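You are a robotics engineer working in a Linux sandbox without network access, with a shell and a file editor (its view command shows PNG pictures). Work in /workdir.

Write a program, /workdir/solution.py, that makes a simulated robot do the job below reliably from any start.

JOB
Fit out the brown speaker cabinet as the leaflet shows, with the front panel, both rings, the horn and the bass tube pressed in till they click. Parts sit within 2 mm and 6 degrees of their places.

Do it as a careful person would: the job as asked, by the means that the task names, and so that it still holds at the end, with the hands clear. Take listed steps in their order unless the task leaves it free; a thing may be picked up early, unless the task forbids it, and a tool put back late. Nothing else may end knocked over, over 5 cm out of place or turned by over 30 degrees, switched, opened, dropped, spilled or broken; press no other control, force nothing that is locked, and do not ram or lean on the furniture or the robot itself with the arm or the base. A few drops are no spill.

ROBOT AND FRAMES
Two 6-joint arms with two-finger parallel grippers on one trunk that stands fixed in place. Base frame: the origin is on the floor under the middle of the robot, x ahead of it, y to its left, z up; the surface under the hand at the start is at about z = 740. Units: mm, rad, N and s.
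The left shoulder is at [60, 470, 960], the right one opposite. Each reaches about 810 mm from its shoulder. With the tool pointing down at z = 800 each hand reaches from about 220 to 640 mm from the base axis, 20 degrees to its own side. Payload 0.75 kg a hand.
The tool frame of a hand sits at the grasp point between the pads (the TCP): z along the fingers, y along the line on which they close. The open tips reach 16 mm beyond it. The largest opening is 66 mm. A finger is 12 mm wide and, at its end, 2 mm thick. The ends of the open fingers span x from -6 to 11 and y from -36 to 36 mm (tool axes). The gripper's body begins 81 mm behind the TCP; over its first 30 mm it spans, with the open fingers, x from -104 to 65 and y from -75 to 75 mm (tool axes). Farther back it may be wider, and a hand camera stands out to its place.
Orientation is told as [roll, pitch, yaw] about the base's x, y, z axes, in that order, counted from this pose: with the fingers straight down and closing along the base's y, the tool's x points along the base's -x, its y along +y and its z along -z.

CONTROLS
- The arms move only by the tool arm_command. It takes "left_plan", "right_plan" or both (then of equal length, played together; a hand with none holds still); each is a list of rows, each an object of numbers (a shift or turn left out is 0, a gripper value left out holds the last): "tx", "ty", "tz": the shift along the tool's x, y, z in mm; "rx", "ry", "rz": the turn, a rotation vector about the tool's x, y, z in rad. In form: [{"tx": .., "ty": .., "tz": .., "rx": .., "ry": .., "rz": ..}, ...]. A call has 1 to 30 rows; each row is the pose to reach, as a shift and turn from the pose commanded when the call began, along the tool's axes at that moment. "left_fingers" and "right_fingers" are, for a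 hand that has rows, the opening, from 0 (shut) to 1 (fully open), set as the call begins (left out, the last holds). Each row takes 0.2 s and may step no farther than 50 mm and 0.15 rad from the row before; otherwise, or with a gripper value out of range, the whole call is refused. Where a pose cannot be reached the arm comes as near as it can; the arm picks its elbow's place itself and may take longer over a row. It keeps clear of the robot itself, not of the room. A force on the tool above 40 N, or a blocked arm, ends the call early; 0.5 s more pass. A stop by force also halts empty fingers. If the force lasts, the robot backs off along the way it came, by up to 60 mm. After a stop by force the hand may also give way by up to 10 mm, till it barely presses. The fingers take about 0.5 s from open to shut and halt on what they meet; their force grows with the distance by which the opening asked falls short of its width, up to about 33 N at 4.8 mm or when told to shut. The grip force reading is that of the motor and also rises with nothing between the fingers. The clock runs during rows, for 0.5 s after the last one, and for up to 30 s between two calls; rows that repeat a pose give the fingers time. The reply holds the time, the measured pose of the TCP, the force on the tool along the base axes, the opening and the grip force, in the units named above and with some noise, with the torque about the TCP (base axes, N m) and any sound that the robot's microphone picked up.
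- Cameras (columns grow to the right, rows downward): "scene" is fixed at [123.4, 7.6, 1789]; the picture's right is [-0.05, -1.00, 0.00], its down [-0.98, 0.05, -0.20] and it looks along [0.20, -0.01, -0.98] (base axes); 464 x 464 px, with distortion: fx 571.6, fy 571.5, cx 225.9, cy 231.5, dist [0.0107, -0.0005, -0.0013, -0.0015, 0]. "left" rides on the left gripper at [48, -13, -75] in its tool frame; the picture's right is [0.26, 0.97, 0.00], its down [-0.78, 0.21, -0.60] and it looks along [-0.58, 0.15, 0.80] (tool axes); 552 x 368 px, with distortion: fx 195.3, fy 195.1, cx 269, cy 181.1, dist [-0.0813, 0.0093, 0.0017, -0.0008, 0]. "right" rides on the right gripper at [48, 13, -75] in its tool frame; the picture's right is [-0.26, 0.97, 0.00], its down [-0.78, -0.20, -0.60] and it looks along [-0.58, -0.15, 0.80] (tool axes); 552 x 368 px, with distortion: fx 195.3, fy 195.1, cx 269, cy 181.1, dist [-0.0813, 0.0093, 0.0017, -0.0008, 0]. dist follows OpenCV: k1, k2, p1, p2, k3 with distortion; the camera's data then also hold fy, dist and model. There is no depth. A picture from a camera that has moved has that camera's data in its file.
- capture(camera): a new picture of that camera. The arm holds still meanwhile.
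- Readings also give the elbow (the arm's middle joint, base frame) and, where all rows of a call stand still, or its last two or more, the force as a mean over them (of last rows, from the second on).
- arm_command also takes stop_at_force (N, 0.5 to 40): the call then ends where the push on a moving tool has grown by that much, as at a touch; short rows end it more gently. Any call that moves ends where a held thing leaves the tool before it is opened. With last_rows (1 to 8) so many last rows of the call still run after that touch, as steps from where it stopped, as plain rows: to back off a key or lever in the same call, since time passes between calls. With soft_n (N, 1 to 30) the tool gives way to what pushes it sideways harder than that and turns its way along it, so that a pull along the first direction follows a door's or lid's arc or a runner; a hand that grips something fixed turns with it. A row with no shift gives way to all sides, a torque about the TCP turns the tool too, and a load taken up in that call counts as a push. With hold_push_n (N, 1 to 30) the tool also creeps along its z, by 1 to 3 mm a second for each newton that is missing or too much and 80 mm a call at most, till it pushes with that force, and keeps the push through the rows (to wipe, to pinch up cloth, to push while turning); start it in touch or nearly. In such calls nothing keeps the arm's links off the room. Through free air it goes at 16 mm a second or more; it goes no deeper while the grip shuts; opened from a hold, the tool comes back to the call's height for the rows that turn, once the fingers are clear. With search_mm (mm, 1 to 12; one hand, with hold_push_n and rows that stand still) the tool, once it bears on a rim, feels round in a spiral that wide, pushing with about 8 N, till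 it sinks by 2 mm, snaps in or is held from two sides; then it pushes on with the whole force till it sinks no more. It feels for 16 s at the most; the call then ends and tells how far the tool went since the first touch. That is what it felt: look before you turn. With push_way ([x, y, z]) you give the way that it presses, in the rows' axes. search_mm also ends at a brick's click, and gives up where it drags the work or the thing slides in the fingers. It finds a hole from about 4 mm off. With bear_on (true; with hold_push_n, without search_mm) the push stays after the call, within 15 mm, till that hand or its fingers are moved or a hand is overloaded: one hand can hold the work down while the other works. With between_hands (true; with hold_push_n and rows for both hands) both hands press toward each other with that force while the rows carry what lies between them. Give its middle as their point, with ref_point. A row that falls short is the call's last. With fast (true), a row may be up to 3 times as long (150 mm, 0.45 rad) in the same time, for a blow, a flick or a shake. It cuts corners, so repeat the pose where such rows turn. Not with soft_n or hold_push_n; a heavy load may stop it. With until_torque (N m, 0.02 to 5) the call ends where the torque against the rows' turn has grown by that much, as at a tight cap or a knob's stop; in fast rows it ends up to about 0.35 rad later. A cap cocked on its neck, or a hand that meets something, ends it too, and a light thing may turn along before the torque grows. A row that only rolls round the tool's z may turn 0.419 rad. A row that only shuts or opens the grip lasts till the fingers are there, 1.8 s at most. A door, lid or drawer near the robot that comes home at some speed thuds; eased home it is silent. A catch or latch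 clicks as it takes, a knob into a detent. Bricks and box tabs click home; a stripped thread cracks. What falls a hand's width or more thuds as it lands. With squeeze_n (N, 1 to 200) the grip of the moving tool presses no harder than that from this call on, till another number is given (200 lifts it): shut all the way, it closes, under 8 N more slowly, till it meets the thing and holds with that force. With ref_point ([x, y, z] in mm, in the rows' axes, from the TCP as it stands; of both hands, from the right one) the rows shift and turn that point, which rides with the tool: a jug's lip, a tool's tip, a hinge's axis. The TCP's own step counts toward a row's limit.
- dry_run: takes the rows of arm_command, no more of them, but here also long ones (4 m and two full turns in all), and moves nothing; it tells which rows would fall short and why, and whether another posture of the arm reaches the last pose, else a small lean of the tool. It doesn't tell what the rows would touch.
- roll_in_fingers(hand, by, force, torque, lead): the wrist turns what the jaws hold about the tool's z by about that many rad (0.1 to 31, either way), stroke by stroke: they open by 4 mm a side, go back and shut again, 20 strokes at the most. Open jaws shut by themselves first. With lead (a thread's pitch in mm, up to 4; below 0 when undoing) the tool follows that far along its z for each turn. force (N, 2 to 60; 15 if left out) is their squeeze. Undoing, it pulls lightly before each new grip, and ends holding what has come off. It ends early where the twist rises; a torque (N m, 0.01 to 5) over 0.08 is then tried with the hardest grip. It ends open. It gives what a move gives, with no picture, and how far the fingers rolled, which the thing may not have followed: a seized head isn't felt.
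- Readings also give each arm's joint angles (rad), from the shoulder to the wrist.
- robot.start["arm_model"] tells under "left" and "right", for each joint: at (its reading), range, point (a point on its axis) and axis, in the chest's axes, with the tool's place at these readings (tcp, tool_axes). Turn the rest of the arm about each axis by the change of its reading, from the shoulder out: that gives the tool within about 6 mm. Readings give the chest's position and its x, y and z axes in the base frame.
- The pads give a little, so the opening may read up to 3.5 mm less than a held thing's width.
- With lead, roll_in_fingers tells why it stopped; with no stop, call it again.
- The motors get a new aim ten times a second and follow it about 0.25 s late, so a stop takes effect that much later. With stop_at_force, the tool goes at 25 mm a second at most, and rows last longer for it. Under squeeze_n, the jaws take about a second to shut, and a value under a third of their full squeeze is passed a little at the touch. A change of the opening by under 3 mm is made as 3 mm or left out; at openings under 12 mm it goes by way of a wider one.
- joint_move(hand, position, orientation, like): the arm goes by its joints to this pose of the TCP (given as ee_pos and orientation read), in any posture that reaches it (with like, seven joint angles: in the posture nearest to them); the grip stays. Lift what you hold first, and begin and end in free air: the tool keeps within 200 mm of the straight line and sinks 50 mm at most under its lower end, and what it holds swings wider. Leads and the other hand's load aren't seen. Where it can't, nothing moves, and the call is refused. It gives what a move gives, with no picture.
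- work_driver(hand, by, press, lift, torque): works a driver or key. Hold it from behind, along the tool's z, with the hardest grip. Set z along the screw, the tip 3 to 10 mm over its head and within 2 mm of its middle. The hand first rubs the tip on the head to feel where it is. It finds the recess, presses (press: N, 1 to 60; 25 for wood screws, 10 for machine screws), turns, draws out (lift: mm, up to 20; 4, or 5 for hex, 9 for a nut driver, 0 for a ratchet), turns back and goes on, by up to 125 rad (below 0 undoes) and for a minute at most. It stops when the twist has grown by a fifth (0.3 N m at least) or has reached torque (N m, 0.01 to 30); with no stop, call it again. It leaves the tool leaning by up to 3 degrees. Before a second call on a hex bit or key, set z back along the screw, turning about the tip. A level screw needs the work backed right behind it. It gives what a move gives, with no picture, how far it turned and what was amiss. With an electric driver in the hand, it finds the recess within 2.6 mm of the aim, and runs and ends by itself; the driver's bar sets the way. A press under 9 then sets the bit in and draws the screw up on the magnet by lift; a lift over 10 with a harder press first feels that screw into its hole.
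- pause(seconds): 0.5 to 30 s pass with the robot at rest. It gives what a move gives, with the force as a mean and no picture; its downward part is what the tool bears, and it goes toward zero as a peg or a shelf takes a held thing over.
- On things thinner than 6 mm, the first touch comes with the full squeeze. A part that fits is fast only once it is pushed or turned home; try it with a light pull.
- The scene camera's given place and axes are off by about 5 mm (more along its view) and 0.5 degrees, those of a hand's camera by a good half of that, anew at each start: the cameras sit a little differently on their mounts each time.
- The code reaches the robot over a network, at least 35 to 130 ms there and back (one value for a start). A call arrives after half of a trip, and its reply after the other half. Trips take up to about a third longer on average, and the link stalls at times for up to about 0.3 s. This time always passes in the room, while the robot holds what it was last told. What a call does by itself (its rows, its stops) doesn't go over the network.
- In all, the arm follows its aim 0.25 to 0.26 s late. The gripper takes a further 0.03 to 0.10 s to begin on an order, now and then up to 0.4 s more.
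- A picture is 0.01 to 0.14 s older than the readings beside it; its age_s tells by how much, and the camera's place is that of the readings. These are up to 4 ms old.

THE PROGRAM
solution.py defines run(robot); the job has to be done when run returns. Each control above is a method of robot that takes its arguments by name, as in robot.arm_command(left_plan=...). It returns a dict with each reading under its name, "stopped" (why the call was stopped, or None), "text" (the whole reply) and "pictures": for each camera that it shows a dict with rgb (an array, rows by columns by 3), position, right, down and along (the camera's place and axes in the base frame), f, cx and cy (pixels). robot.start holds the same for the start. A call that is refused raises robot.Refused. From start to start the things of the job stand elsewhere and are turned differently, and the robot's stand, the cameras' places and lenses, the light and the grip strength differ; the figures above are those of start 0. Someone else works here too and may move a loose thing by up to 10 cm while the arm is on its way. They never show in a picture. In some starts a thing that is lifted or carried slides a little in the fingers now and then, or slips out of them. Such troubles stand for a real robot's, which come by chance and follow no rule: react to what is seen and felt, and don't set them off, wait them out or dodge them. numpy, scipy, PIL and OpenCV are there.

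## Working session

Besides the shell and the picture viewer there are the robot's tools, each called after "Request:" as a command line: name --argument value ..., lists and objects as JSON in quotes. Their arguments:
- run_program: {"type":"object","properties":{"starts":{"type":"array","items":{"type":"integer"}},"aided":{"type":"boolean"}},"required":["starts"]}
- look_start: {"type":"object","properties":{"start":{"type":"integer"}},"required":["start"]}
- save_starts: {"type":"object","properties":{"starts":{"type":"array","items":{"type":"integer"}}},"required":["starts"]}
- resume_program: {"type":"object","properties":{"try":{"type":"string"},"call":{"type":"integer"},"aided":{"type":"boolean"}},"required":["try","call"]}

Start 0 reads:
clock: 0.0
left_ee_pos: [347.6, 232.1, 1023.3]
left_orientation: [0.012, 0.016, -0.002]
left_ft_force: [0.7, -0.3, 0.1]
left_ft_torque: [0.01, -0.01, 0.01]
left_width: 66.0
left_gripper_force: 0.1
left_joint angles: [0.691, 0.066, 0.0, 1.613, 0.0, 1.484, 0.688]
left_elbow: [120.9, 420.0, 1255.0]
right_ee_pos: [344.2, -71.1, 964.7]
right_orientation: [-0.018, 0.014, 0.007]
right_ft_force: [0.3, -0.3, -0.3]
right_ft_torque: [-0.05, 0.01, 0.0]
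right_width: 66.0
right_gripper_force: 0.0
right_joint angles: [0.951, 0.499, 0.0, 1.173, 0.002, 1.492, 0.942]
right_elbow: [174.1, -309.9, 1195.0]
chest position: [-0.1, 0.0, 960.0]
chest axes: [[1.0, 0.0, 0.0], [0.0, 1.0, 0.0], [0.0, 0.0, 1.0]]
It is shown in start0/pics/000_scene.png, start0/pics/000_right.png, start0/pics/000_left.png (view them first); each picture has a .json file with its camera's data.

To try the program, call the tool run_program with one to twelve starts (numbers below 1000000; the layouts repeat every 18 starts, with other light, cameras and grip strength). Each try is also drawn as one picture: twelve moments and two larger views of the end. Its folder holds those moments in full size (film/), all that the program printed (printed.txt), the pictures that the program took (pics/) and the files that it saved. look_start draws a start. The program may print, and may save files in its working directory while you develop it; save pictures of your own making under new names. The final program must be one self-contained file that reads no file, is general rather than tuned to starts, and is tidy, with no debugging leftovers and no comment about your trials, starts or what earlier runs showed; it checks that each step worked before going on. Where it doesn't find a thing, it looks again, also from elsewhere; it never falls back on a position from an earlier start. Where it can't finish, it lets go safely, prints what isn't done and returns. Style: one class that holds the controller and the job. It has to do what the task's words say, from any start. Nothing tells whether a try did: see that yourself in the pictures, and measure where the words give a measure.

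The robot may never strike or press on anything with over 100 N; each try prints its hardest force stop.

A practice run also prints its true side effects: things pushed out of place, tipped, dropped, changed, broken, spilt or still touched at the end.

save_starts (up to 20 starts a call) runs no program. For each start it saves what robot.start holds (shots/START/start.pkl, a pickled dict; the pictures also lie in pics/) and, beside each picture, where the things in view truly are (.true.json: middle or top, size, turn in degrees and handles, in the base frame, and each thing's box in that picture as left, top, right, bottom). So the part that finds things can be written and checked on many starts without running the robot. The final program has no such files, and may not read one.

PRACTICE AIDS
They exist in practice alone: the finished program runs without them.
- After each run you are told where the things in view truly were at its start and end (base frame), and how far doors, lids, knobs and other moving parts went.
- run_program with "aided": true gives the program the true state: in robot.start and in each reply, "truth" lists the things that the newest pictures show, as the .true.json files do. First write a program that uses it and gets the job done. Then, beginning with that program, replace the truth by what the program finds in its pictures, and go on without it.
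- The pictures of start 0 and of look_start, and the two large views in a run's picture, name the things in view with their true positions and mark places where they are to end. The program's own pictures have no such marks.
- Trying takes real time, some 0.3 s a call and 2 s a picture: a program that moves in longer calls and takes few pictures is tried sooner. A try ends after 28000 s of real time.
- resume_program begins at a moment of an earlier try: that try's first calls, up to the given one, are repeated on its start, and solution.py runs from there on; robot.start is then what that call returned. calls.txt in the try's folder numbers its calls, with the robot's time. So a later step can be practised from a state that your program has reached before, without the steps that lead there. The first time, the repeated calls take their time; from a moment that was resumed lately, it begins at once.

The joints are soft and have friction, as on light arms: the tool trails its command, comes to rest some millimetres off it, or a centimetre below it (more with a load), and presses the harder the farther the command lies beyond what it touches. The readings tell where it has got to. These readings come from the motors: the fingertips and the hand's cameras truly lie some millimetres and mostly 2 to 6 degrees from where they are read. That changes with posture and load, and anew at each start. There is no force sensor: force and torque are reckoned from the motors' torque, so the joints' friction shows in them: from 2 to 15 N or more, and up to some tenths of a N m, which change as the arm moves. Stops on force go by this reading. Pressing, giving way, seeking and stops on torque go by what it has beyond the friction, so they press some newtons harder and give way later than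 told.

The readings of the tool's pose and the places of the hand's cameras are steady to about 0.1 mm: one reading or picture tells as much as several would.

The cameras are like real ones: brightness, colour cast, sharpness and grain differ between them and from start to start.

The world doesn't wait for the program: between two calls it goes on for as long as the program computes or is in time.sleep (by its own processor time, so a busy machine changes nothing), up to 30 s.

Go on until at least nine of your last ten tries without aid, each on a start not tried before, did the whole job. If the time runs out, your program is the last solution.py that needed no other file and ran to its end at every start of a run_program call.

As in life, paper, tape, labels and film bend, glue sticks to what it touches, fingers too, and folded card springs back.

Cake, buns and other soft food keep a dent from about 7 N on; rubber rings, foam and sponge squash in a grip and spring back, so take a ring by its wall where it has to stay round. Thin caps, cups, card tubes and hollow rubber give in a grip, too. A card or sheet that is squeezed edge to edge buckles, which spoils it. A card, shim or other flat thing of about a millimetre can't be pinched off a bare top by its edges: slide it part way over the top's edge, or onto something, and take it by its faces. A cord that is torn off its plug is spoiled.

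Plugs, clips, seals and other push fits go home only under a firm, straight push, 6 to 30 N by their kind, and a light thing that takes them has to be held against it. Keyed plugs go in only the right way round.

```bash
cd /workdir; ls -laR . | head -50; cat start0/pics/*.json; nproc; free -g; python3 -c "import cv2, scipy, numpy; print(cv2.__version__, scipy.__version__, numpy.__version__)"; python3 --version
```

```text
.:
total 16
drwxr-xr-x  4 agent agent 4096 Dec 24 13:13 .
drwxr-xr-x 22 root  root  4096 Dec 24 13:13 ..
drwxr-xr-x  2 agent agent 4096 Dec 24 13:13 pics
drwxr-xr-x  3 agent agent 4096 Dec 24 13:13 start0

./pics:
total 8
drwxr-xr-x 2 agent agent 4096 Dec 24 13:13 .
drwxr-xr-x 4 agent agent 4096 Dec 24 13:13 ..

./start0:
total 12
drwxr-xr-x 3 agent agent 4096 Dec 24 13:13 .
drwxr-xr-x 4 agent agent 4096 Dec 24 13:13 ..
drwxr-xr-x 2 agent agent 4096 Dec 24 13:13 pics

./start0/pics:
total 940
drwxr-xr-x 2 agent agent   4096 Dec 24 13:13 .
drwxr-xr-x 3 agent agent   4096 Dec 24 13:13 ..
-rw-r--r-- 1 agent agent    273 Jan  1  1970 000_left.json
-rw-r--r-- 1 agent agent 289097 Jan  1  1970 000_left.png
-rw-r--r-- 1 agent agent    276 Jan  1  1970 000_right.json
-rw-r--r-- 1 agent agent 313912 Jan  1  1970 000_right.png
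-rw-r--r-- 1 agent agent    274 Jan  1  1970 000_scene.json
-rw-r--r-- 1 agent agent 334708 Jan  1  1970 000_scene.png
{"position": [300.4, 219.3, 1099.4], "right": [-0.2545, 0.967, 0.0165], "down": [0.7846, 0.1965, 0.588], "along": [0.5653, 0.1625, -0.8086], "f": 195.3, "cx": 269.0, "cy": 181.1, "fy": 195.1, "dist": [-0.0813, 0.0093, 0.0017, -0.0008, 0], "model": "radial", "age_s": 0.046}{"position": [297.2, -56.7, 1039.8], "right": [0.2489, 0.9684, -0.0202], "down": [0.7847, -0.1894, 0.5902], "along": [0.5677, -0.1627, -0.807], "f": 195.3, "cx": 269.0, "cy": 181.1, "fy": 195.1, "dist": [-0.0813, 0.0093, 0.0017, -0.0008, 0], "model": "radial", "age_s": 0.023}{"position": [123.4, 7.6, 1789.0], "right": [-0.0548, -0.9985, 0.0], "down": [-0.979, 0.0538, -0.1969], "along": [0.1966, -0.0108, -0.9804], "f": 571.6, "cx": 225.9, "cy": 231.5, "fy": 571.5, "dist": [0.0107, -0.0005, -0.0013, -0.0015, 0], "model": "radial", "age_s": 0.058}2
               total        used        free      shared  buff/cache   available
Mem:               3           0           3           0           0           3
Swap:              0           0           0
4.12.0 1.16.1 2.3.5
Python 3.13.15
```

View /workdir/start0/pics/000_scene.png

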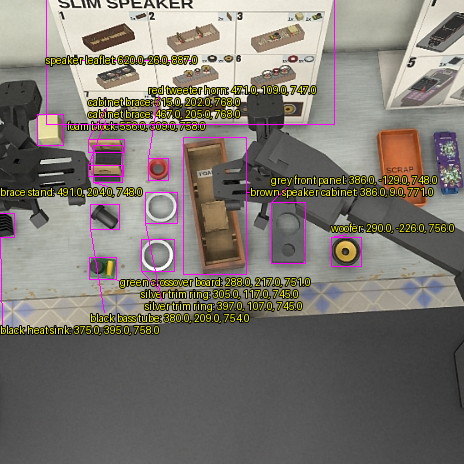

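View /workdir/start0/pics/000_right.png

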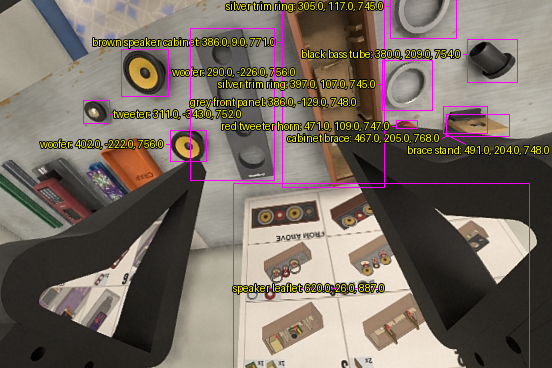

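View /workdir/start0/pics/000_left.png

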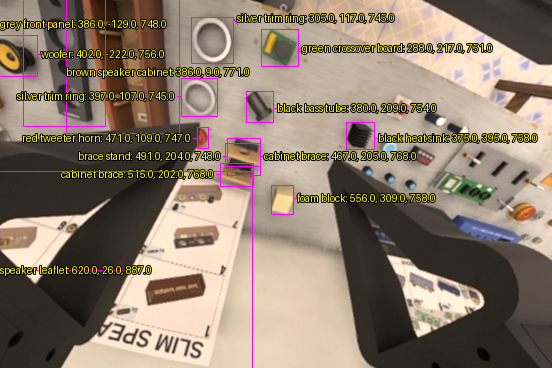

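Request:
save_starts --starts '[0,1,2,3,4,5,6,7,8,9,10,11,12,13,14,15,16,17]'

```text
shots/0: start.pkl, pics/000_scene.true.json, pics/000_right.true.json, pics/000_left.true.json
shots/1: start.pkl, pics/000_scene.true.json, pics/000_right.true.json, pics/000_left.true.json
shots/2: start.pkl, pics/000_scene.true.json, pics/000_right.true.json, pics/000_left.true.json
shots/3: start.pkl, pics/000_scene.true.json, pics/000_right.true.json, pics/000_left.true.json
shots/4: start.pkl, pics/000_scene.true.json, pics/000_right.true.json, pics/000_left.true.json
shots/5: start.pkl, pics/000_scene.true.json, pics/000_right.true.json, pics/000_left.true.json
shots/6: start.pkl, pics/000_scene.true.json, pics/000_right.true.json, pics/000_left.true.json
shots/7: start.pkl, pics/000_scene.true.json, pics/000_right.true.json, pics/000_left.true.json
shots/8: start.pkl, pics/000_scene.true.json, pics/000_right.true.json, pics/000_left.true.json
shots/9: start.pkl, pics/000_scene.true.json, pics/000_right.true.json, pics/000_left.true.json
shots/10: start.pkl, pics/000_scene.true.json, pics/000_right.true.json, pics/000_left.true.json
shots/11: start.pkl, pics/000_scene.true.json, pics/000_right.true.json, pics/000_left.true.json
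shots/12: start.pkl, pics/000_scene.true.json, pics/000_right.true.json, pics/000_left.true.json
shots/13: start.pkl, pics/000_scene.true.json, pics/000_right.true.json, pics/000_left.true.json
shots/14: start.pkl, pics/000_scene.true.json, pics/000_right.true.json, pics/000_left.true.json
shots/15: start.pkl, pics/000_scene.true.json, pics/000_right.true.json, pics/000_left.true.json
shots/16: start.pkl, pics/000_scene.true.json, pics/000_right.true.json, pics/000_left.true.json
shots/17: start.pkl, pics/000_scene.true.json, pics/000_right.true.json, pics/000_left.true.json
```

Request:
look_start --start 1

```text
clock: 0.0
left_ee_pos: [285.9, 42.2, 1041.2]
left_orientation: [0.021, 0.012, -0.005]
left_ft_force: [-0.6, 0.6, -0.2]
left_ft_torque: [-0.06, -0.04, 0.03]
left_width: 65.9
left_gripper_force: 0.1
left_joint angles: [1.086, 0.48, 0.0, 0.948, 0.002, 1.737, 1.079]
left_elbow: [149.9, 301.1, 1198.0]
right_ee_pos: [430.6, -272.3, 1002.0]
right_orientation: [-0.01, 0.019, 0.003]
right_ft_force: [-0.2, -0.7, -0.2]
right_ft_torque: [-0.01, 0.0, -0.01]
right_width: 65.9
right_gripper_force: 0.1
right_joint angles: [0.49, 0.23, 0.0, 1.463, 0.0, 1.47, 0.485]
right_elbow: [172.0, -410.0, 1238.0]
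chest position: [0.1, 0.1, 960.0]
chest axes: [[1.0, -0.0002, 0.0], [0.0002, 1.0, 0.0], [0.0, 0.0, 1.0]]
pictures: runs/002_start1/pics/000_scene.png, runs/002_start1/pics/000_right.png, runs/002_start1/pics/000_left.png
```

```bash
cd /workdir; ls -R shots/0 runs; cat shots/0/pics/000_scene.true.json; python3 -c "
import pickle
s=pickle.load(open('shots/0/start.pkl','rb'))
for k,v in s.items():
    if k=='pictures':
        for c,p in v.items(): print(c,{a:(b if a!='rgb' else b.shape) for a,b in p.items()})
    else: print(k,repr(v))
"
```

```text
runs:
002_start1

runs/002_start1:
pics

runs/002_start1/pics:
000_left.json
000_left.png
000_right.json
000_right.png
000_scene.json
000_scene.png

shots/0:
pics
start.pkl

shots/0/pics:
000_left.json
000_left.png
000_left.true.json
000_right.json
000_right.png
000_right.true.json
000_scene.json
000_scene.png
000_scene.true.json
{"time_s": 0.0, "things": [{"name": "brown speaker cabinet", "centre": [386.0, 9.0, 771.0], "size": [76.0, 232.0, 62.0], "yaw": -84.0, "tilt": 0, "foot_top_z": [740.0, 802.0], "box": [183, 137, 246, 274]}, {"name": "green crossover board", "centre": [288.0, 217.0, 751.0], "size": [36.0, 46.0, 22.0], "yaw": -8.0, "tilt": 0, "foot_top_z": [740.0, 762.0], "box": [89, 257, 116, 279]}, {"name": "foam block", "centre": [556.0, 309.0, 758.0], "size": [48.0, 38.0, 36.0], "yaw": 2.0, "tilt": 0, "foot_top_z": [740.0, 776.0], "box": [37, 114, 63, 145]}, {"name": "cabinet brace", "centre": [467.0, 205.0, 768.0], "size": [59.0, 6.0, 47.0], "yaw": -94.0, "tilt": 0, "foot_top_z": [745.0, 792.0], "box": [88, 165, 123, 176]}, {"name": "cabinet brace", "centre": [515.0, 202.0, 768.0], "size": [59.0, 6.0, 47.0], "yaw": -94.0, "tilt": 0, "foot_top_z": [745.0, 792.0], "box": [88, 139, 124, 152]}, {"name": "woofer", "centre":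 [290.0, -226.0, 756.0], "size": [52.0, 52.0, 31.0], "yaw": -108.0, "tilt": 0, "foot_top_z": [740.0, 771.0], "box": [331, 237, 361, 266]}, {"name": "woofer", "centre": [402.0, -222.0, 756.0], "size": [52.0, 52.0, 31.0], "yaw": 99.0, "tilt": 0, "foot_top_z": [740.0, 771.0]}, {"name": "tweeter", "centre": [311.0, -343.0, 752.0], "size": [32.0, 32.0, 23.0], "yaw": -127.0, "tilt": 0, "foot_top_z": [740.0, 763.0]}, {"name": "grey front panel", "centre": [386.0, -129.0, 748.0], "size": [59.0, 215.0, 16.0], "yaw": -94.0, "tilt": 0, "foot_top_z": [740.0, 756.0], "box": [271, 202, 305, 263]}, {"name": "silver trim ring", "centre": [305.0, 117.0, 745.0], "size": [59.0, 57.0, 10.0], "yaw": -148.0, "tilt": 0, "foot_top_z": [740.0, 750.0], "box": [141, 239, 174, 271]}, {"name": "silver trim ring", "centre": [397.0, 107.0, 745.0], "size": [59.0, 57.0, 10.0], "yaw": -86.0, "tilt": 0, "foot_top_z": [740.0, 750.0], "box": [145, 192, 177, 223]}, {"name": "red tweeter horn", "centre": [471.0, 109.0, 747.0], "size": [39.0, 39.0, 14.0], "yaw": -95.0, "tilt": 0, "foot_top_z": [740.0, 754.0], "box": [148, 158, 168, 180]}, {"name": "black bass tube", "centre": [380.0, 209.0, 754.0], "size": [32.0, 30.0, 44.0], "yaw": 141.0, "tilt": 84, "foot_top_z": [736.0, 771.0], "box": [90, 204, 119, 229]}, {"name": "speaker leaflet", "centre": [620.0, 26.0, 887.0], "size": [420.0, 126.0, 293.0], "yaw": -93.0, "tilt": 0, "foot_top_z": [740.0, 1033.0], "box": [46, -8, 334, 124]}, {"name": "black heat sink", "centre": [375.0, 395.0, 758.0], "size": [26.0, 34.0, 36.0], "yaw": -82.0, "tilt": 0, "foot_top_z": [740.0, 776.0], "box": [-9, 213, 14, 237]}, {"name": "brace stand", "centre": [491.0, 204.0, 748.0], "size": [48.0, 76.0, 16.0], "yaw": -94.0, "tilt": 0, "foot_top_z": [740.0, 756.0], "box": [93, 145, 122, 182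]}]}stopped None
text 'clock: 0.0\nleft_ee_pos: [347.6, 232.1, 1023.3]\nleft_orientation: [0.012, 0.016, -0.002]\nleft_ft_force: [0.7, -0.3, 0.1]\nleft_ft_torque: [0.01, -0.01, 0.01]\nleft_width: 66.0\nleft_gripper_force: 0.1\nleft_joint angles: [0.691, 0.066, 0.0, 1.613, 0.0, 1.484, 0.688]\nleft_elbow: [120.9, 420.0, 1255.0]\nright_ee_pos: [344.2, -71.1, 964.7]\nright_orientation: [-0.018, 0.014, 0.007]\nright_ft_force: [0.3, -0.3, -0.3]\nright_ft_torque: [-0.05, 0.01, 0.0]\nright_width: 66.0\nright_gripper_force: 0.0\nright_joint angles: [0.951, 0.499, 0.0, 1.173, 0.002, 1.492, 0.942]\nright_elbow: [174.1, -309.9, 1195.0]\nchest position: [-0.1, 0.0, 960.0]\nchest axes: [[1.0, 0.0, 0.0], [0.0, 1.0, 0.0], [0.0, 0.0, 1.0]]'
clock 0.0
left_ee_pos [347.6, 232.1, 1023.3]
left_orientation [0.012, 0.016, -0.002]
left_ft_force [0.7, -0.3, 0.1]
left_ft_torque [0.01, -0.01, 0.01]
left_width 66.0
left_gripper_force 0.1
left_joint angles [0.691, 0.066, 0.0, 1.613, 0.0, 1.484, 0.688]
left_elbow [120.9, 420.0, 1255.0]
right_ee_pos [344.2, -71.1, 964.7]
right_orientation [-0.018, 0.014, 0.007]
right_ft_force [0.3, -0.3, -0.3]
right_ft_torque [-0.05, 0.01, 0.0]
right_width 66.0
right_gripper_force 0.0
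right_joint angles [0.951, 0.499, 0.0, 1.173, 0.002, 1.492, 0.942]
right_elbow [174.1, -309.9, 1195.0]
chest position [-0.1, 0.0, 960.0]
chest axes [[1.0, 0.0, 0.0], [0.0, 1.0, 0.0], [0.0, 0.0, 1.0]]
scene {'position': array([ 123.4,    7.6, 1789. ]), 'right': array([-0.0548, -0.9985,  0.    ]), 'down': array([-0.979 ,  0.0538, -0.1969]), 'along': array([ 0.1966, -0.0108, -0.9804]), 'f': 571.6, 'cx': 225.9, 'cy': 231.5, 'fy': 571.5, 'dist': array([ 0.0107, -0.0005, -0.0013, -0.0015,  0.    ]), 'model': 'radial', 'age_s': 0.058, 'rgb': (464, 464, 3)}
right {'position': array([ 297.2,  -56.7, 1039.8]), 'right': array([ 0.2489,  0.9684, -0.0202]), 'down': array([ 0.7847, -0.1894,  0.5902]), 'along': array([ 0.5677, -0.1627, -0.807 ]), 'f': 195.3, 'cx': 269.0, 'cy': 181.1, 'fy': 195.1, 'dist': array([-0.0813,  0.0093,  0.0017, -0.0008,  0.    ]), 'model': 'radial', 'age_s': 0.023, 'rgb': (368, 552, 3)}
left {'position': array([ 300.4,  219.3, 1099.4]), 'right': array([-0.2545,  0.967 ,  0.0165]), 'down': array([0.7846, 0.1965, 0.588 ]), 'along': array([ 0.5653,  0.1625, -0.8086]), 'f': 195.3, 'cx': 269.0, 'cy': 181.1, 'fy': 195.1, 'dist': array([-0.0813,  0.0093,  0.0017, -0.0008,  0.    ]), 'model': 'radial', 'age_s': 0.046, 'rgb': (368, 552, 3)}
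arm_model {'left': {'at': [0.6908, 0.06597, 0.0, 1.61268, 0.00052, 1.48353, 0.68836], 'range': [[-3.05433, 3.05433], [-1.81514, 1.22173], [0.0, 0.0], [0.03491, 3.10669], [-3.05433, 3.05433], [-1.8326, 2.19911], [-3.05433, 3.05433]], 'point': [[60.0, 470.0, -48.0], [60.0, 470.0, 0.0], [60.0, 470.0, 0.0], [121.1, 419.5, 295.4], [274.3, 292.8, 273.9], [350.9, 229.5, 263.1], [349.2, 230.8, 158.4]], 'axis': [[0.0, 0.0, -1.0], [0.6371, 0.7708, 0.0], [0.0, 0.0, 0.0], [0.6371, 0.7708, 0.0], [-0.7663, 0.6334, 0.1078], [0.6371, 0.7708, -0.0005], [0.0162, -0.0128, 0.9998]], 'slides': [False, False, False, False, False, False, False], 'tcp': [347.8, 232.1, 63.4], 'tool_axes': [[-0.9999, 0.0014, 0.0154], [0.0016, 0.9999, 0.0128], [-0.0154, 0.0128, -0.9998]]}, 'right': {'at': [0.95138, 0.49934, 0.0, 1.17286, 0.00122, 1.49261, 0.943], 'range': [[-3.05433, 3.05433], [-1.81514, 1.22173], [0.0, 0.0], [0.03491, 3.10669], [-3.05433, 3.05433], [-1.8326, 2.19911], [-3.05433, 3.05433]], 'point': [[60.0, -470.0, -48.1], [60.0, -470.0, 0.0], [60.0, -470.0, 0.0], [173.8, -310.5, 234.9], [289.3, -148.5, 214.6], [347.1, -67.5, 204.5], [345.5, -69.4, 99.8]], 'axis': [[0.0, 0.0, 1.0], [-0.8142, 0.5806, 0.0], [0.0, 0.0, 0.0], [-0.8142, 0.5806, 0.0], [0.5777, 0.81, -0.1011], [-0.8141, 0.5807, 0.0012], [-0.0144, -0.0182, -0.9997]], 'slides': [False, False, False, False, False, False, False], 'tcp': [344.2, -71.1, 4.8], 'tool_axes': [[-0.9999, -0.0074, 0.0138], [-0.0076, 0.9998, -0.018], [-0.0136, -0.0181, -0.9997]]}}
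```

View /workdir/runs/002_start1/pics/000_scene.png

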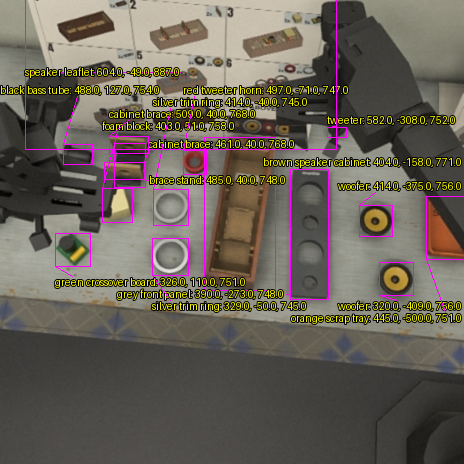

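```bash
cd /workdir; mkdir -p tmp; cat > tmp/mont.py <<'E'
import pickle, numpy as np, cv2
ims=[]
for i in range(18):
    s=pickle.load(open(f'shots/{i}/start.pkl','rb'))
    im=s['pictures']['scene']['rgb'][:,:,::-1].copy()
    cv2.putText(im,str(i),(5,455),0,1,(0,255,255),2)
    ims.append(im)
for k in range(2):
    rows=[np.hstack(ims[k*9+r*3:k*9+r*3+3]) for r in range(3)]
    cv2.imwrite(f'tmp/scenes{k}.png',np.vstack(rows))
E
python3 tmp/mont.py
python3 - <<'E'
import json,glob
for i in range(18):
    T={}
    for c in ['scene','left','right']:
        for t in json.load(open(f'/workdir/shots/{i}/pics/000_{c}.true.json'))['things']:
            T[(t['name'],tuple(t['centre']))]=t
    print('---',i)
    print('; '.join(f"{k[0]} {[int(x) for x in k[1]]} y{int(t['yaw'])}"+(f" t{t['tilt']}" if t['tilt'] else '') for k,t in sorted(T.items())))
E
```

```text
--- 0
black bass tube [380, 209, 754] y141 t84; black heat sink [375, 395, 758] y-82; brace stand [491, 204, 748] y-94; brown speaker cabinet [386, 9, 771] y-84; cabinet brace [467, 205, 768] y-94; cabinet brace [515, 202, 768] y-94; foam block [556, 309, 758] y2; green crossover board [288, 217, 751] y-8; grey front panel [386, -129, 748] y-94; red tweeter horn [471, 109, 747] y-95; silver trim ring [305, 117, 745] y-148; silver trim ring [397, 107, 745] y-86; speaker leaflet [620, 26, 887] y-93; tweeter [311, -343, 752] y-127; woofer [290, -226, 756] y-108; woofer [402, -222, 756] y99
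--- 1
black bass tube [488, 127, 754] y176 t84; brace stand [485, 40, 748] y-90; brown speaker cabinet [404, -158, 771] y-94; cabinet brace [461, 40, 768] y-90; cabinet brace [509, 40, 768] y-90; foam block [403, 51, 758] y-66; green crossover board [326, 110, 751] y-36; grey front panel [390, -273, 748] y-87; orange scrap tray [445, -500, 751] y-90; red tweeter horn [497, -71, 747] y-87; silver trim ring [329, -50, 745] y-95; silver trim ring [414, -40, 745] y-84; speaker leaflet [604, -49, 887] y-90; tweeter [582, -308, 752] y-97; woofer [320, -409, 756] y57; woofer [414, -375, 756] y90
--- 2
black bass tube [464, 276, 754] y-49 t84; brace stand [483, 132, 748] y-101; brown speaker cabinet [401, -48, 771] y-91; cabinet brace [459, 137, 768] y-101; cabinet brace [506, 128, 768] y-101; foam block [361, 248, 758] y1; green crossover board [348, 176, 751] y-110; grey front panel [416, -151, 748] y-82; orange scrap tray [445, -400, 751] y-90; red tweeter horn [465, 41, 747] y95; silver trim ring [299, 86, 745] y-78; silver trim ring [391, 53, 745] y-92; speaker leaflet [622, -64, 887] y-93; tweeter [333, -252, 752] y-8; woofer [281, -343, 756] y-43; woofer [500, -309, 756] y167
--- 3
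black bass tube [295, 178, 754] y102 t84; brace stand [508, 232, 748] y-82; brown speaker cabinet [427, -9, 771] y-91; cabinet brace [485, 229, 768] y-82; cabinet brace [532, 236, 768] y-82; foam block [299, 267, 758] y-96; green crossover board [363, 205, 751] y-172; grey front panel [395, -135, 748] y-78; orange scrap tray [445, -350, 751] y-90; red tweeter horn [468, 134, 747] y-111; silver trim ring [295, 81, 745] y-98; silver trim ring [390, 122, 745] y-101; speaker leaflet [631, 30, 887] y-90; tweeter [289, -254, 752] y-166; woofer [380, -250, 756] y68; woofer [495, -265, 756] y95
--- 4
black bass tube [395, 80, 754] y-109 t84; black heat sink [375, 245, 758] y-82; brace stand [500, 57, 748] y-99; brown speaker cabinet [408, -143, 771] y-93; cabinet brace [477, 61, 768] y-99; cabinet brace [524, 53, 768] y-99; foam block [535, 155, 758] y-144; green crossover board [298, 31, 751] y-49; grey front panel [429, -266, 748] y-88; red fuse [310, 295, 756] y-90; red tweeter horn [518, -40, 747] y96; silver trim ring [322, -45, 745] y-94; silver trim ring [421, -33, 745] y65; tweeter [326, -419, 752] y106; woofer [293, -350, 756] y70; woofer [519, -353, 756] y-142
--- 5
black bass tube [395, 274, 754] y-135 t84; black heat sink [475, 345, 758] y-82; brown speaker cabinet [520, -61, 771] y-95; cabinet brace [559, 180, 768] y-84; cabinet brace [607, 185, 768] y-84; foam block [496, 159, 758] y84; green crossover board [431, 137, 751] y-65; grey front panel [535, -192, 748] y-92; orange scrap tray [545, -400, 751] y-90; red fuse [410, 395, 756] y-90; red tweeter horn [572, 45, 747] y48; silver trim ring [402, 49, 745] y-15; silver trim ring [487, 64, 745] y-91; tweeter [403, -277, 752] y99; woofer [482, -297, 756] y69; woofer [583, -282, 756] y60
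--- 6
black bass tube [562, 184, 754] y0 t84; black heat sink [475, 245, 758] y-82; brown speaker cabinet [495, -159, 771] y-92; cabinet brace [524, 91, 768] y-108; cabinet brace [570, 76, 768] y-108; foam block [392, 144, 758] y161; green crossover board [448, 48, 751] y62; grey front panel [523, -252, 748] y-91; orange scrap tray [545, -500, 751] y-90; red fuse [410, 295, 756] y-90; red tweeter horn [606, -17, 747] y-92; silver trim ring [394, -51, 745] y-83; silver trim ring [520, -36, 745] y178; tweeter [494, -346, 752] y90; woofer [415, -367, 756] y-173; woofer [579, -351, 756] y-48
--- 7
black bass tube [444, 189, 754] y-171 t84; brown speaker cabinet [457, -40, 771] y-86; cabinet brace [522, 137, 768] y-90; cabinet brace [570, 137, 768] y-90; corroded phone board [506, -490, 755] y-90; foam block [546, 219, 758] y128; green crossover board [378, 126, 751] y-79; grey front panel [425, -142, 748] y-95; orange scrap tray [495, -400, 751] y-90; red tweeter horn [554, 64, 747] y-62; silver trim ring [365, 55, 745] y-90; silver trim ring [456, 74, 745] y-77; speaker leaflet [673, 33, 887] y-87; tweeter [653, -247, 752] y-9; woofer [323, -230, 756] y-3; woofer [485, -303, 756] y-57
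--- 8
black bass tube [450, 98, 754] y-137 t84; black heat sink [425, 245, 758] y-82; brown speaker cabinet [438, -157, 771] y-88; cabinet brace [517, 56, 768] y-85; cabinet brace [565, 60, 768] y-85; foam block [356, 225, 758] y-150; green crossover board [378, 59, 751] y134; grey front panel [441, -249, 748] y-89; red fuse [360, 295, 756] y-90; red tweeter horn [545, -74, 747] y-107; silver trim ring [355, -23, 745] y-22; silver trim ring [454, -42, 745] y-76; speaker leaflet [665, -122, 887] y-89; tweeter [533, -328, 752] y-20; woofer [360, -433, 756] y-17; woofer [619, -388, 756] y-176
--- 9
black bass tube [448, 57, 754] y123 t84; black heat sink [425, 245, 758] y-82; brown speaker cabinet [471, -146, 771] y-93; cabinet brace [522, 56, 768] y-101; cabinet brace [569, 47, 768] y-101; foam block [423, 181, 758] y-137; fuse stand [360, 295, 746] y-90; green crossover board [375, 32, 751] y144; grey front panel [470, -257, 748] y-90; red fuse [360, 295, 756] y-90; red tweeter horn [539, -32, 747] y-70; silver trim ring [370, -46, 745] y-87; silver trim ring [467, -32, 745] y-87; tweeter [450, -321, 752] y-94; woofer [354, -347, 756] y136; woofer [496, -401, 756] y12
--- 10
black bass tube [291, 265, 754] y-30 t84; black heat sink [375, 295, 758] y-82; brace stand [443, 126, 748] y-109; brown speaker cabinet [421, -96, 771] y-82; cabinet brace [420, 134, 768] y-109; cabinet brace [466, 118, 768] y-109; foam block [330, 112, 758] y158; green crossover board [340, 191, 751] y58; grey front panel [401, -203, 748] y-93; red tweeter horn [475, 47, 747] y-75; silver trim ring [299, 35, 745] y-102; silver trim ring [389, 33, 745] y-69; speaker leaflet [631, -70, 887] y-90; tweeter [388, -360, 752] y-69; woofer [393, -287, 756] y-110; woofer [622, -360, 756] y114
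--- 11
black bass tube [539, 163, 754] y-177 t84; black heat sink [425, 195, 758] y-82; brace stand [475, 44, 748] y-81; brown speaker cabinet [438, -215, 771] y-92; cabinet brace [451, 40, 768] y-81; cabinet brace [499, 47, 768] y-81; foam block [395, 125, 758] y-8; green crossover board [360, 26, 751] y94; grey front panel [497, -343, 748] y-91; red fuse [360, 245, 756] y-90; red tweeter horn [556, -127, 747] y59; silver trim ring [343, -113, 745] y-94; silver trim ring [440, -117, 745] y105; tweeter [655, -427, 752] y79; woofer [363, -466, 756] y146; woofer [539, -434, 756] y66
--- 12
black bass tube [407, 72, 754] y-3 t84; black heat sink [475, 295, 758] y-82; brown speaker cabinet [481, -108, 771] y-88; cabinet brace [547, 88, 768] y-87; cabinet brace [595, 90, 768] y-87; foam block [467, 162, 758] y171; fuse stand [410, 345, 746] y-90; green crossover board [402, 191, 751] y-170; grey front panel [518, -205, 748] y-92; red fuse [410, 345, 756] y-90; red tweeter horn [570, -15, 747] y-77; silver trim ring [391, -12, 745] y-1; silver trim ring [489, 4, 745] y-65; tweeter [648, -357, 752] y-68; woofer [457, -327, 756] y-6; woofer [546, -290, 756] y-149
--- 13
black bass tube [360, 136, 754] y-10 t84; black heat sink [425, 345, 758] y-82; brace stand [535, 140, 748] y-90; brown speaker cabinet [455, -50, 771] y-90; cabinet brace [511, 140, 768] y-90; cabinet brace [559, 140, 768] y-90; foam block [454, 216, 758] y111; green crossover board [550, 223, 751] y34; grey front panel [436, -150, 748] y-81; red tweeter horn [549, 39, 747] y-95; silver trim ring [368, 49, 745] y-113; silver trim ring [458, 68, 745] y-1; speaker leaflet [651, -91, 887] y-90; tweeter [388, -237, 752] y-112; woofer [300, -293, 756] y43; woofer [516, -256, 756] y55
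--- 14
black bass tube [529, 216, 754] y9 t84; black heat sink [375, 295, 758] y-82; brace stand [401, 123, 748] y-109; brown speaker cabinet [409, -88, 771] y-93; cabinet brace [379, 131, 768] y-109; cabinet brace [424, 115, 768] y-109; foam block [390, 232, 758] y-94; green crossover board [287, 138, 751] y98; grey front panel [408, -184, 748] y-90; red tweeter horn [492, 2, 747] y-77; silver trim ring [289, 33, 745] y-87; silver trim ring [384, 10, 745] y-58; speaker leaflet [636, -109, 887] y-90; tweeter [531, -300, 752] y-58; woofer [305, -369, 756] y167; woofer [450, -343, 756] y180
--- 15
black bass tube [457, 185, 754] y70 t84; brace stand [412, 108, 748] y-75; brown speaker cabinet [392, -105, 771] y-92; cabinet brace [389, 102, 768] y-75; cabinet brace [435, 114, 768] y-75; foam block [295, 109, 758] y169; green crossover board [578, 171, 751] y89; grey front panel [382, -219, 748] y-81; orange scrap tray [445, -450, 751] y-90; red tweeter horn [465, 34, 747] y-177; silver trim ring [307, -8, 745] y-107; silver trim ring [393, -10, 745] y-78; speaker leaflet [616, -99, 887] y-86; tweeter [568, -374, 752] y131; woofer [300, -380, 756] y51; woofer [409, -325, 756] y112
--- 16
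black bass tube [416, 217, 754] y38 t84; black heat sink [425, 345, 758] y-82; brace stand [530, 158, 748] y-125; brown speaker cabinet [479, -50, 771] y-86; cabinet brace [511, 172, 768] y-125; cabinet brace [550, 144, 768] y-125; foam block [436, 124, 758] y176; green crossover board [566, 266, 751] y-50; grey front panel [429, -186, 748] y-115; red fuse [360, 395, 756] y-90; red tweeter horn [530, 45, 747] y125; silver trim ring [354, 66, 745] y-69; silver trim ring [448, 45, 745] y-89; tweeter [507, -309, 752] y138; woofer [353, -336, 756] y-159; woofer [642, -304, 756] y175
--- 17
black bass tube [404, 211, 754] y-26 t84; black heat sink [375, 295, 758] y-82; brace stand [474, 82, 748] y-83; brown speaker cabinet [378, -92, 771] y-85; cabinet brace [450, 79, 768] y-83; cabinet brace [498, 85, 768] y-83; foam block [317, 176, 758] y-72; green crossover board [352, 93, 751] y63; grey front panel [380, -234, 748] y-97; red fuse [310, 345, 756] y-90; red tweeter horn [474, 6, 747] y-115; silver trim ring [303, 20, 745] y-86; silver trim ring [384, 14, 745] y-80; tweeter [296, -323, 752] y-39; woofer [387, -332, 756] y-120; woofer [522, -320, 756] y-86
```

View /workdir/tmp/scenes0.png

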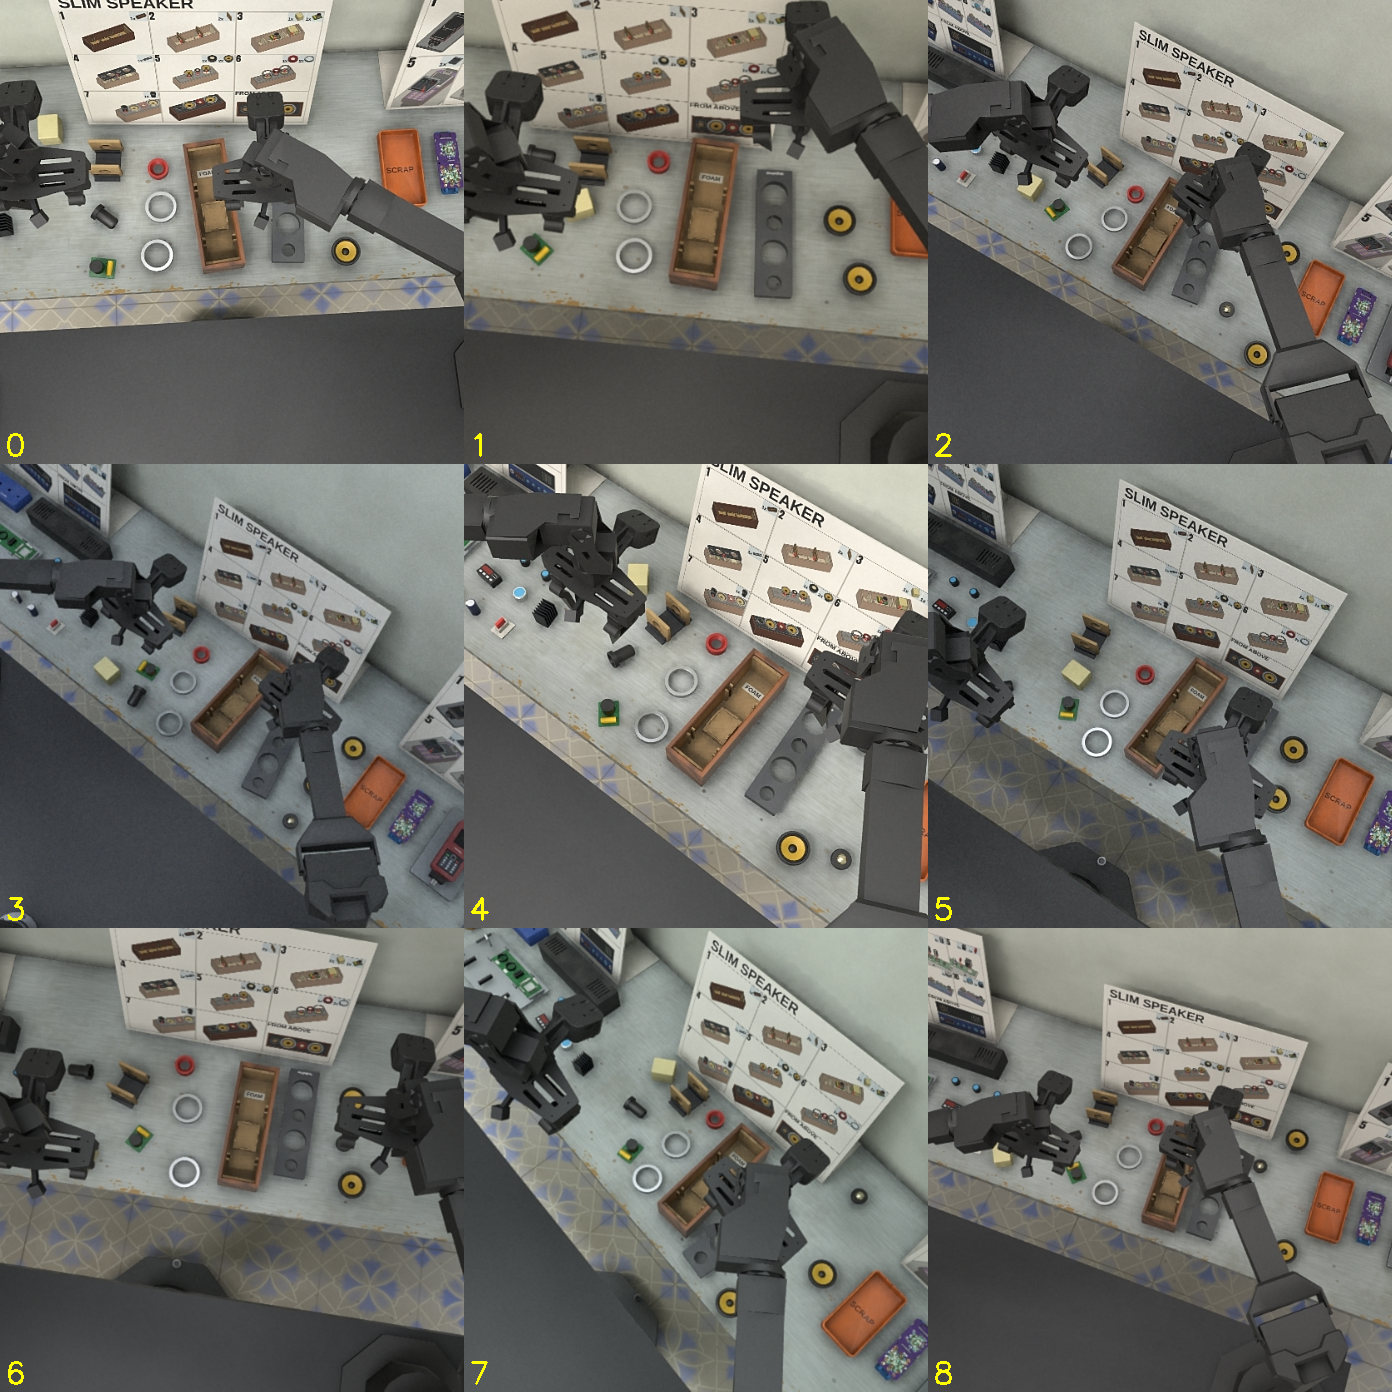

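View /workdir/tmp/scenes1.png

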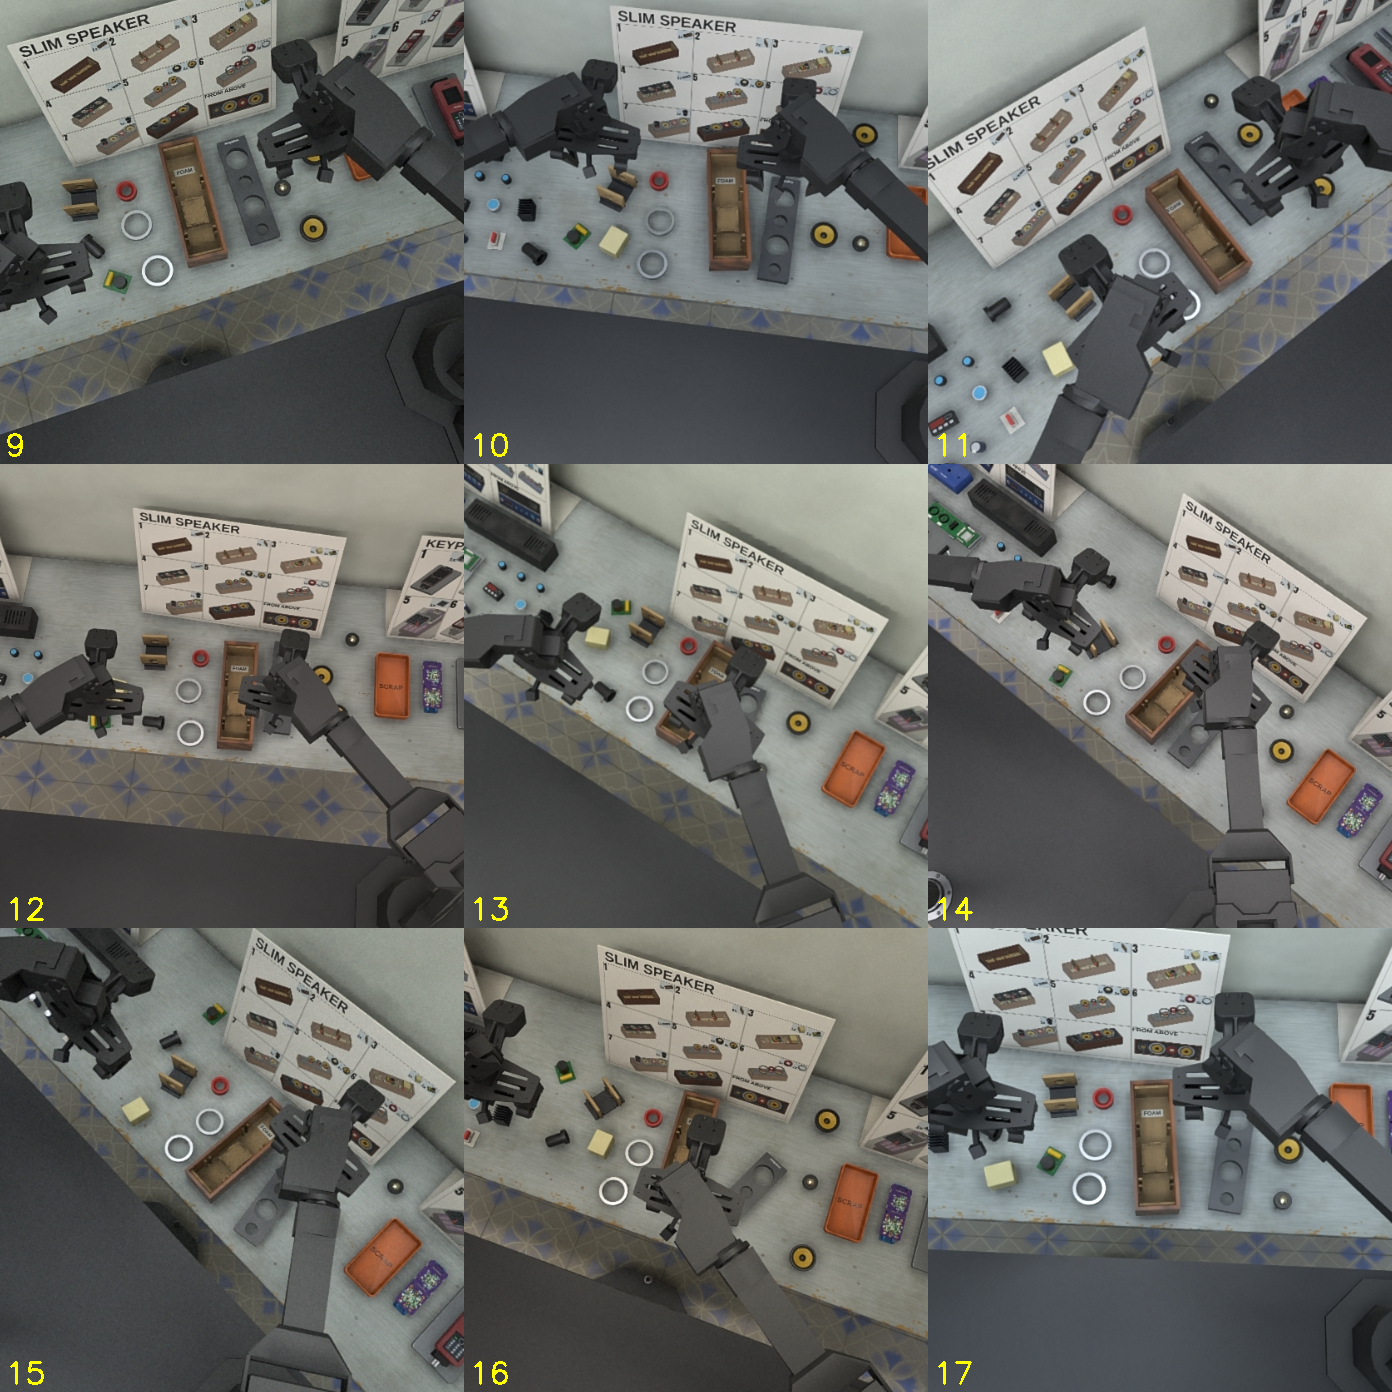

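```bash
cd /workdir; cat > solution.py <<'E'
import os, sys, time, numpy as np
from scipy.spatial.transform import Rotation as Rot
R0=np.diag([-1.,1,-1])
def RR(o): return Rot.from_euler('xyz',o).as_matrix()@R0
class A:
    def __init__(s,robot):
        s.r=robot; s.last=robot.start
        s.cmd={h:(np.array(s.last[h+'_ee_pos']),RR(s.last[h+'_orientation'])) for h in('left','right')}
    def go(s,h,p,o,**kw):
        p0,Ra=s.cmd[h]; Rb=RR(o); p=np.array(p,float)
        d=Ra.T@(p-p0); rv=Rot.from_matrix(Ra.T@Rb).as_rotvec()
        n=int(max(1,np.ceil(np.linalg.norm(d)/35),np.ceil(np.linalg.norm(rv)/0.12)))
        rows=[dict(zip(('tx','ty','tz','rx','ry','rz'),map(float,np.r_[d,rv]*(k+1)/n))) for k in range(n)]
        t=time.time()
        s.last=s.r.arm_command(**{h+'_plan':rows},**kw)
        s.cmd[h]=(p,Rb)
        print(h,p,o,'->',s.last[h+'_ee_pos'],s.last[h+'_orientation'],s.last[h+'_ft_force'],s.last['stopped'],list(s.last['pictures']),round(time.time()-t,2),s.last['clock'])
        return s.last
def run(robot):
    print(os.getcwd(),os.listdir('.'),sys.path, os.path.exists('/workdir/shots'))
    print([x for x in dir(robot) if not x.startswith('_')])
    a=A(robot)
    r=a.go('left',[330,300,1020],[0,0,0]); print(r['text'])
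    for y in (150,20,-110):
        for x,z in ((500,1030),(480,950),(465,880)):
            a.go('right',[x,y-25,z],[0,-0.6,0.0])
            r=robot.capture(camera='right')
        a.go('right',[440,y-25,1000],[0,-0.6,0.0])
    print(r['text'])
    a.go('right',[400,0,950],[0,0,0])
    for p,o in (([400,0,900],[0,0,0]),([340,0,860],[0,0,0]),([400,0,860],[0,0,0]),([450,0,860],[0,0,0]),([400,0,900],[0,0,1.0]),([386,20,860],[0,0,1.57]),([386,-120,830],[0,0,1.57]),([386,-120,830],[0,0,0]),([340,-230,830],[0,0,0])):
        a.go('right',p,o); robot.capture(camera='right')
    a.go('right',[340,-330,950],[0,0,0])
    for p,o in (([400,200,900],[0,0,0]),([430,200,840],[0,0,0]),([470,220,850],[0,0,-1.2]),([370,210,820],[0,0,0]),([290,210,820],[0,0,0]),([310,120,820],[0,0,0]),([450,120,820],[0,0,0]),([330,300,1020],[0,0,0])):
        a.go('left',p,o); robot.capture(camera='left')
    robot.capture(camera='scene')
E
```

```text
(no output)
```

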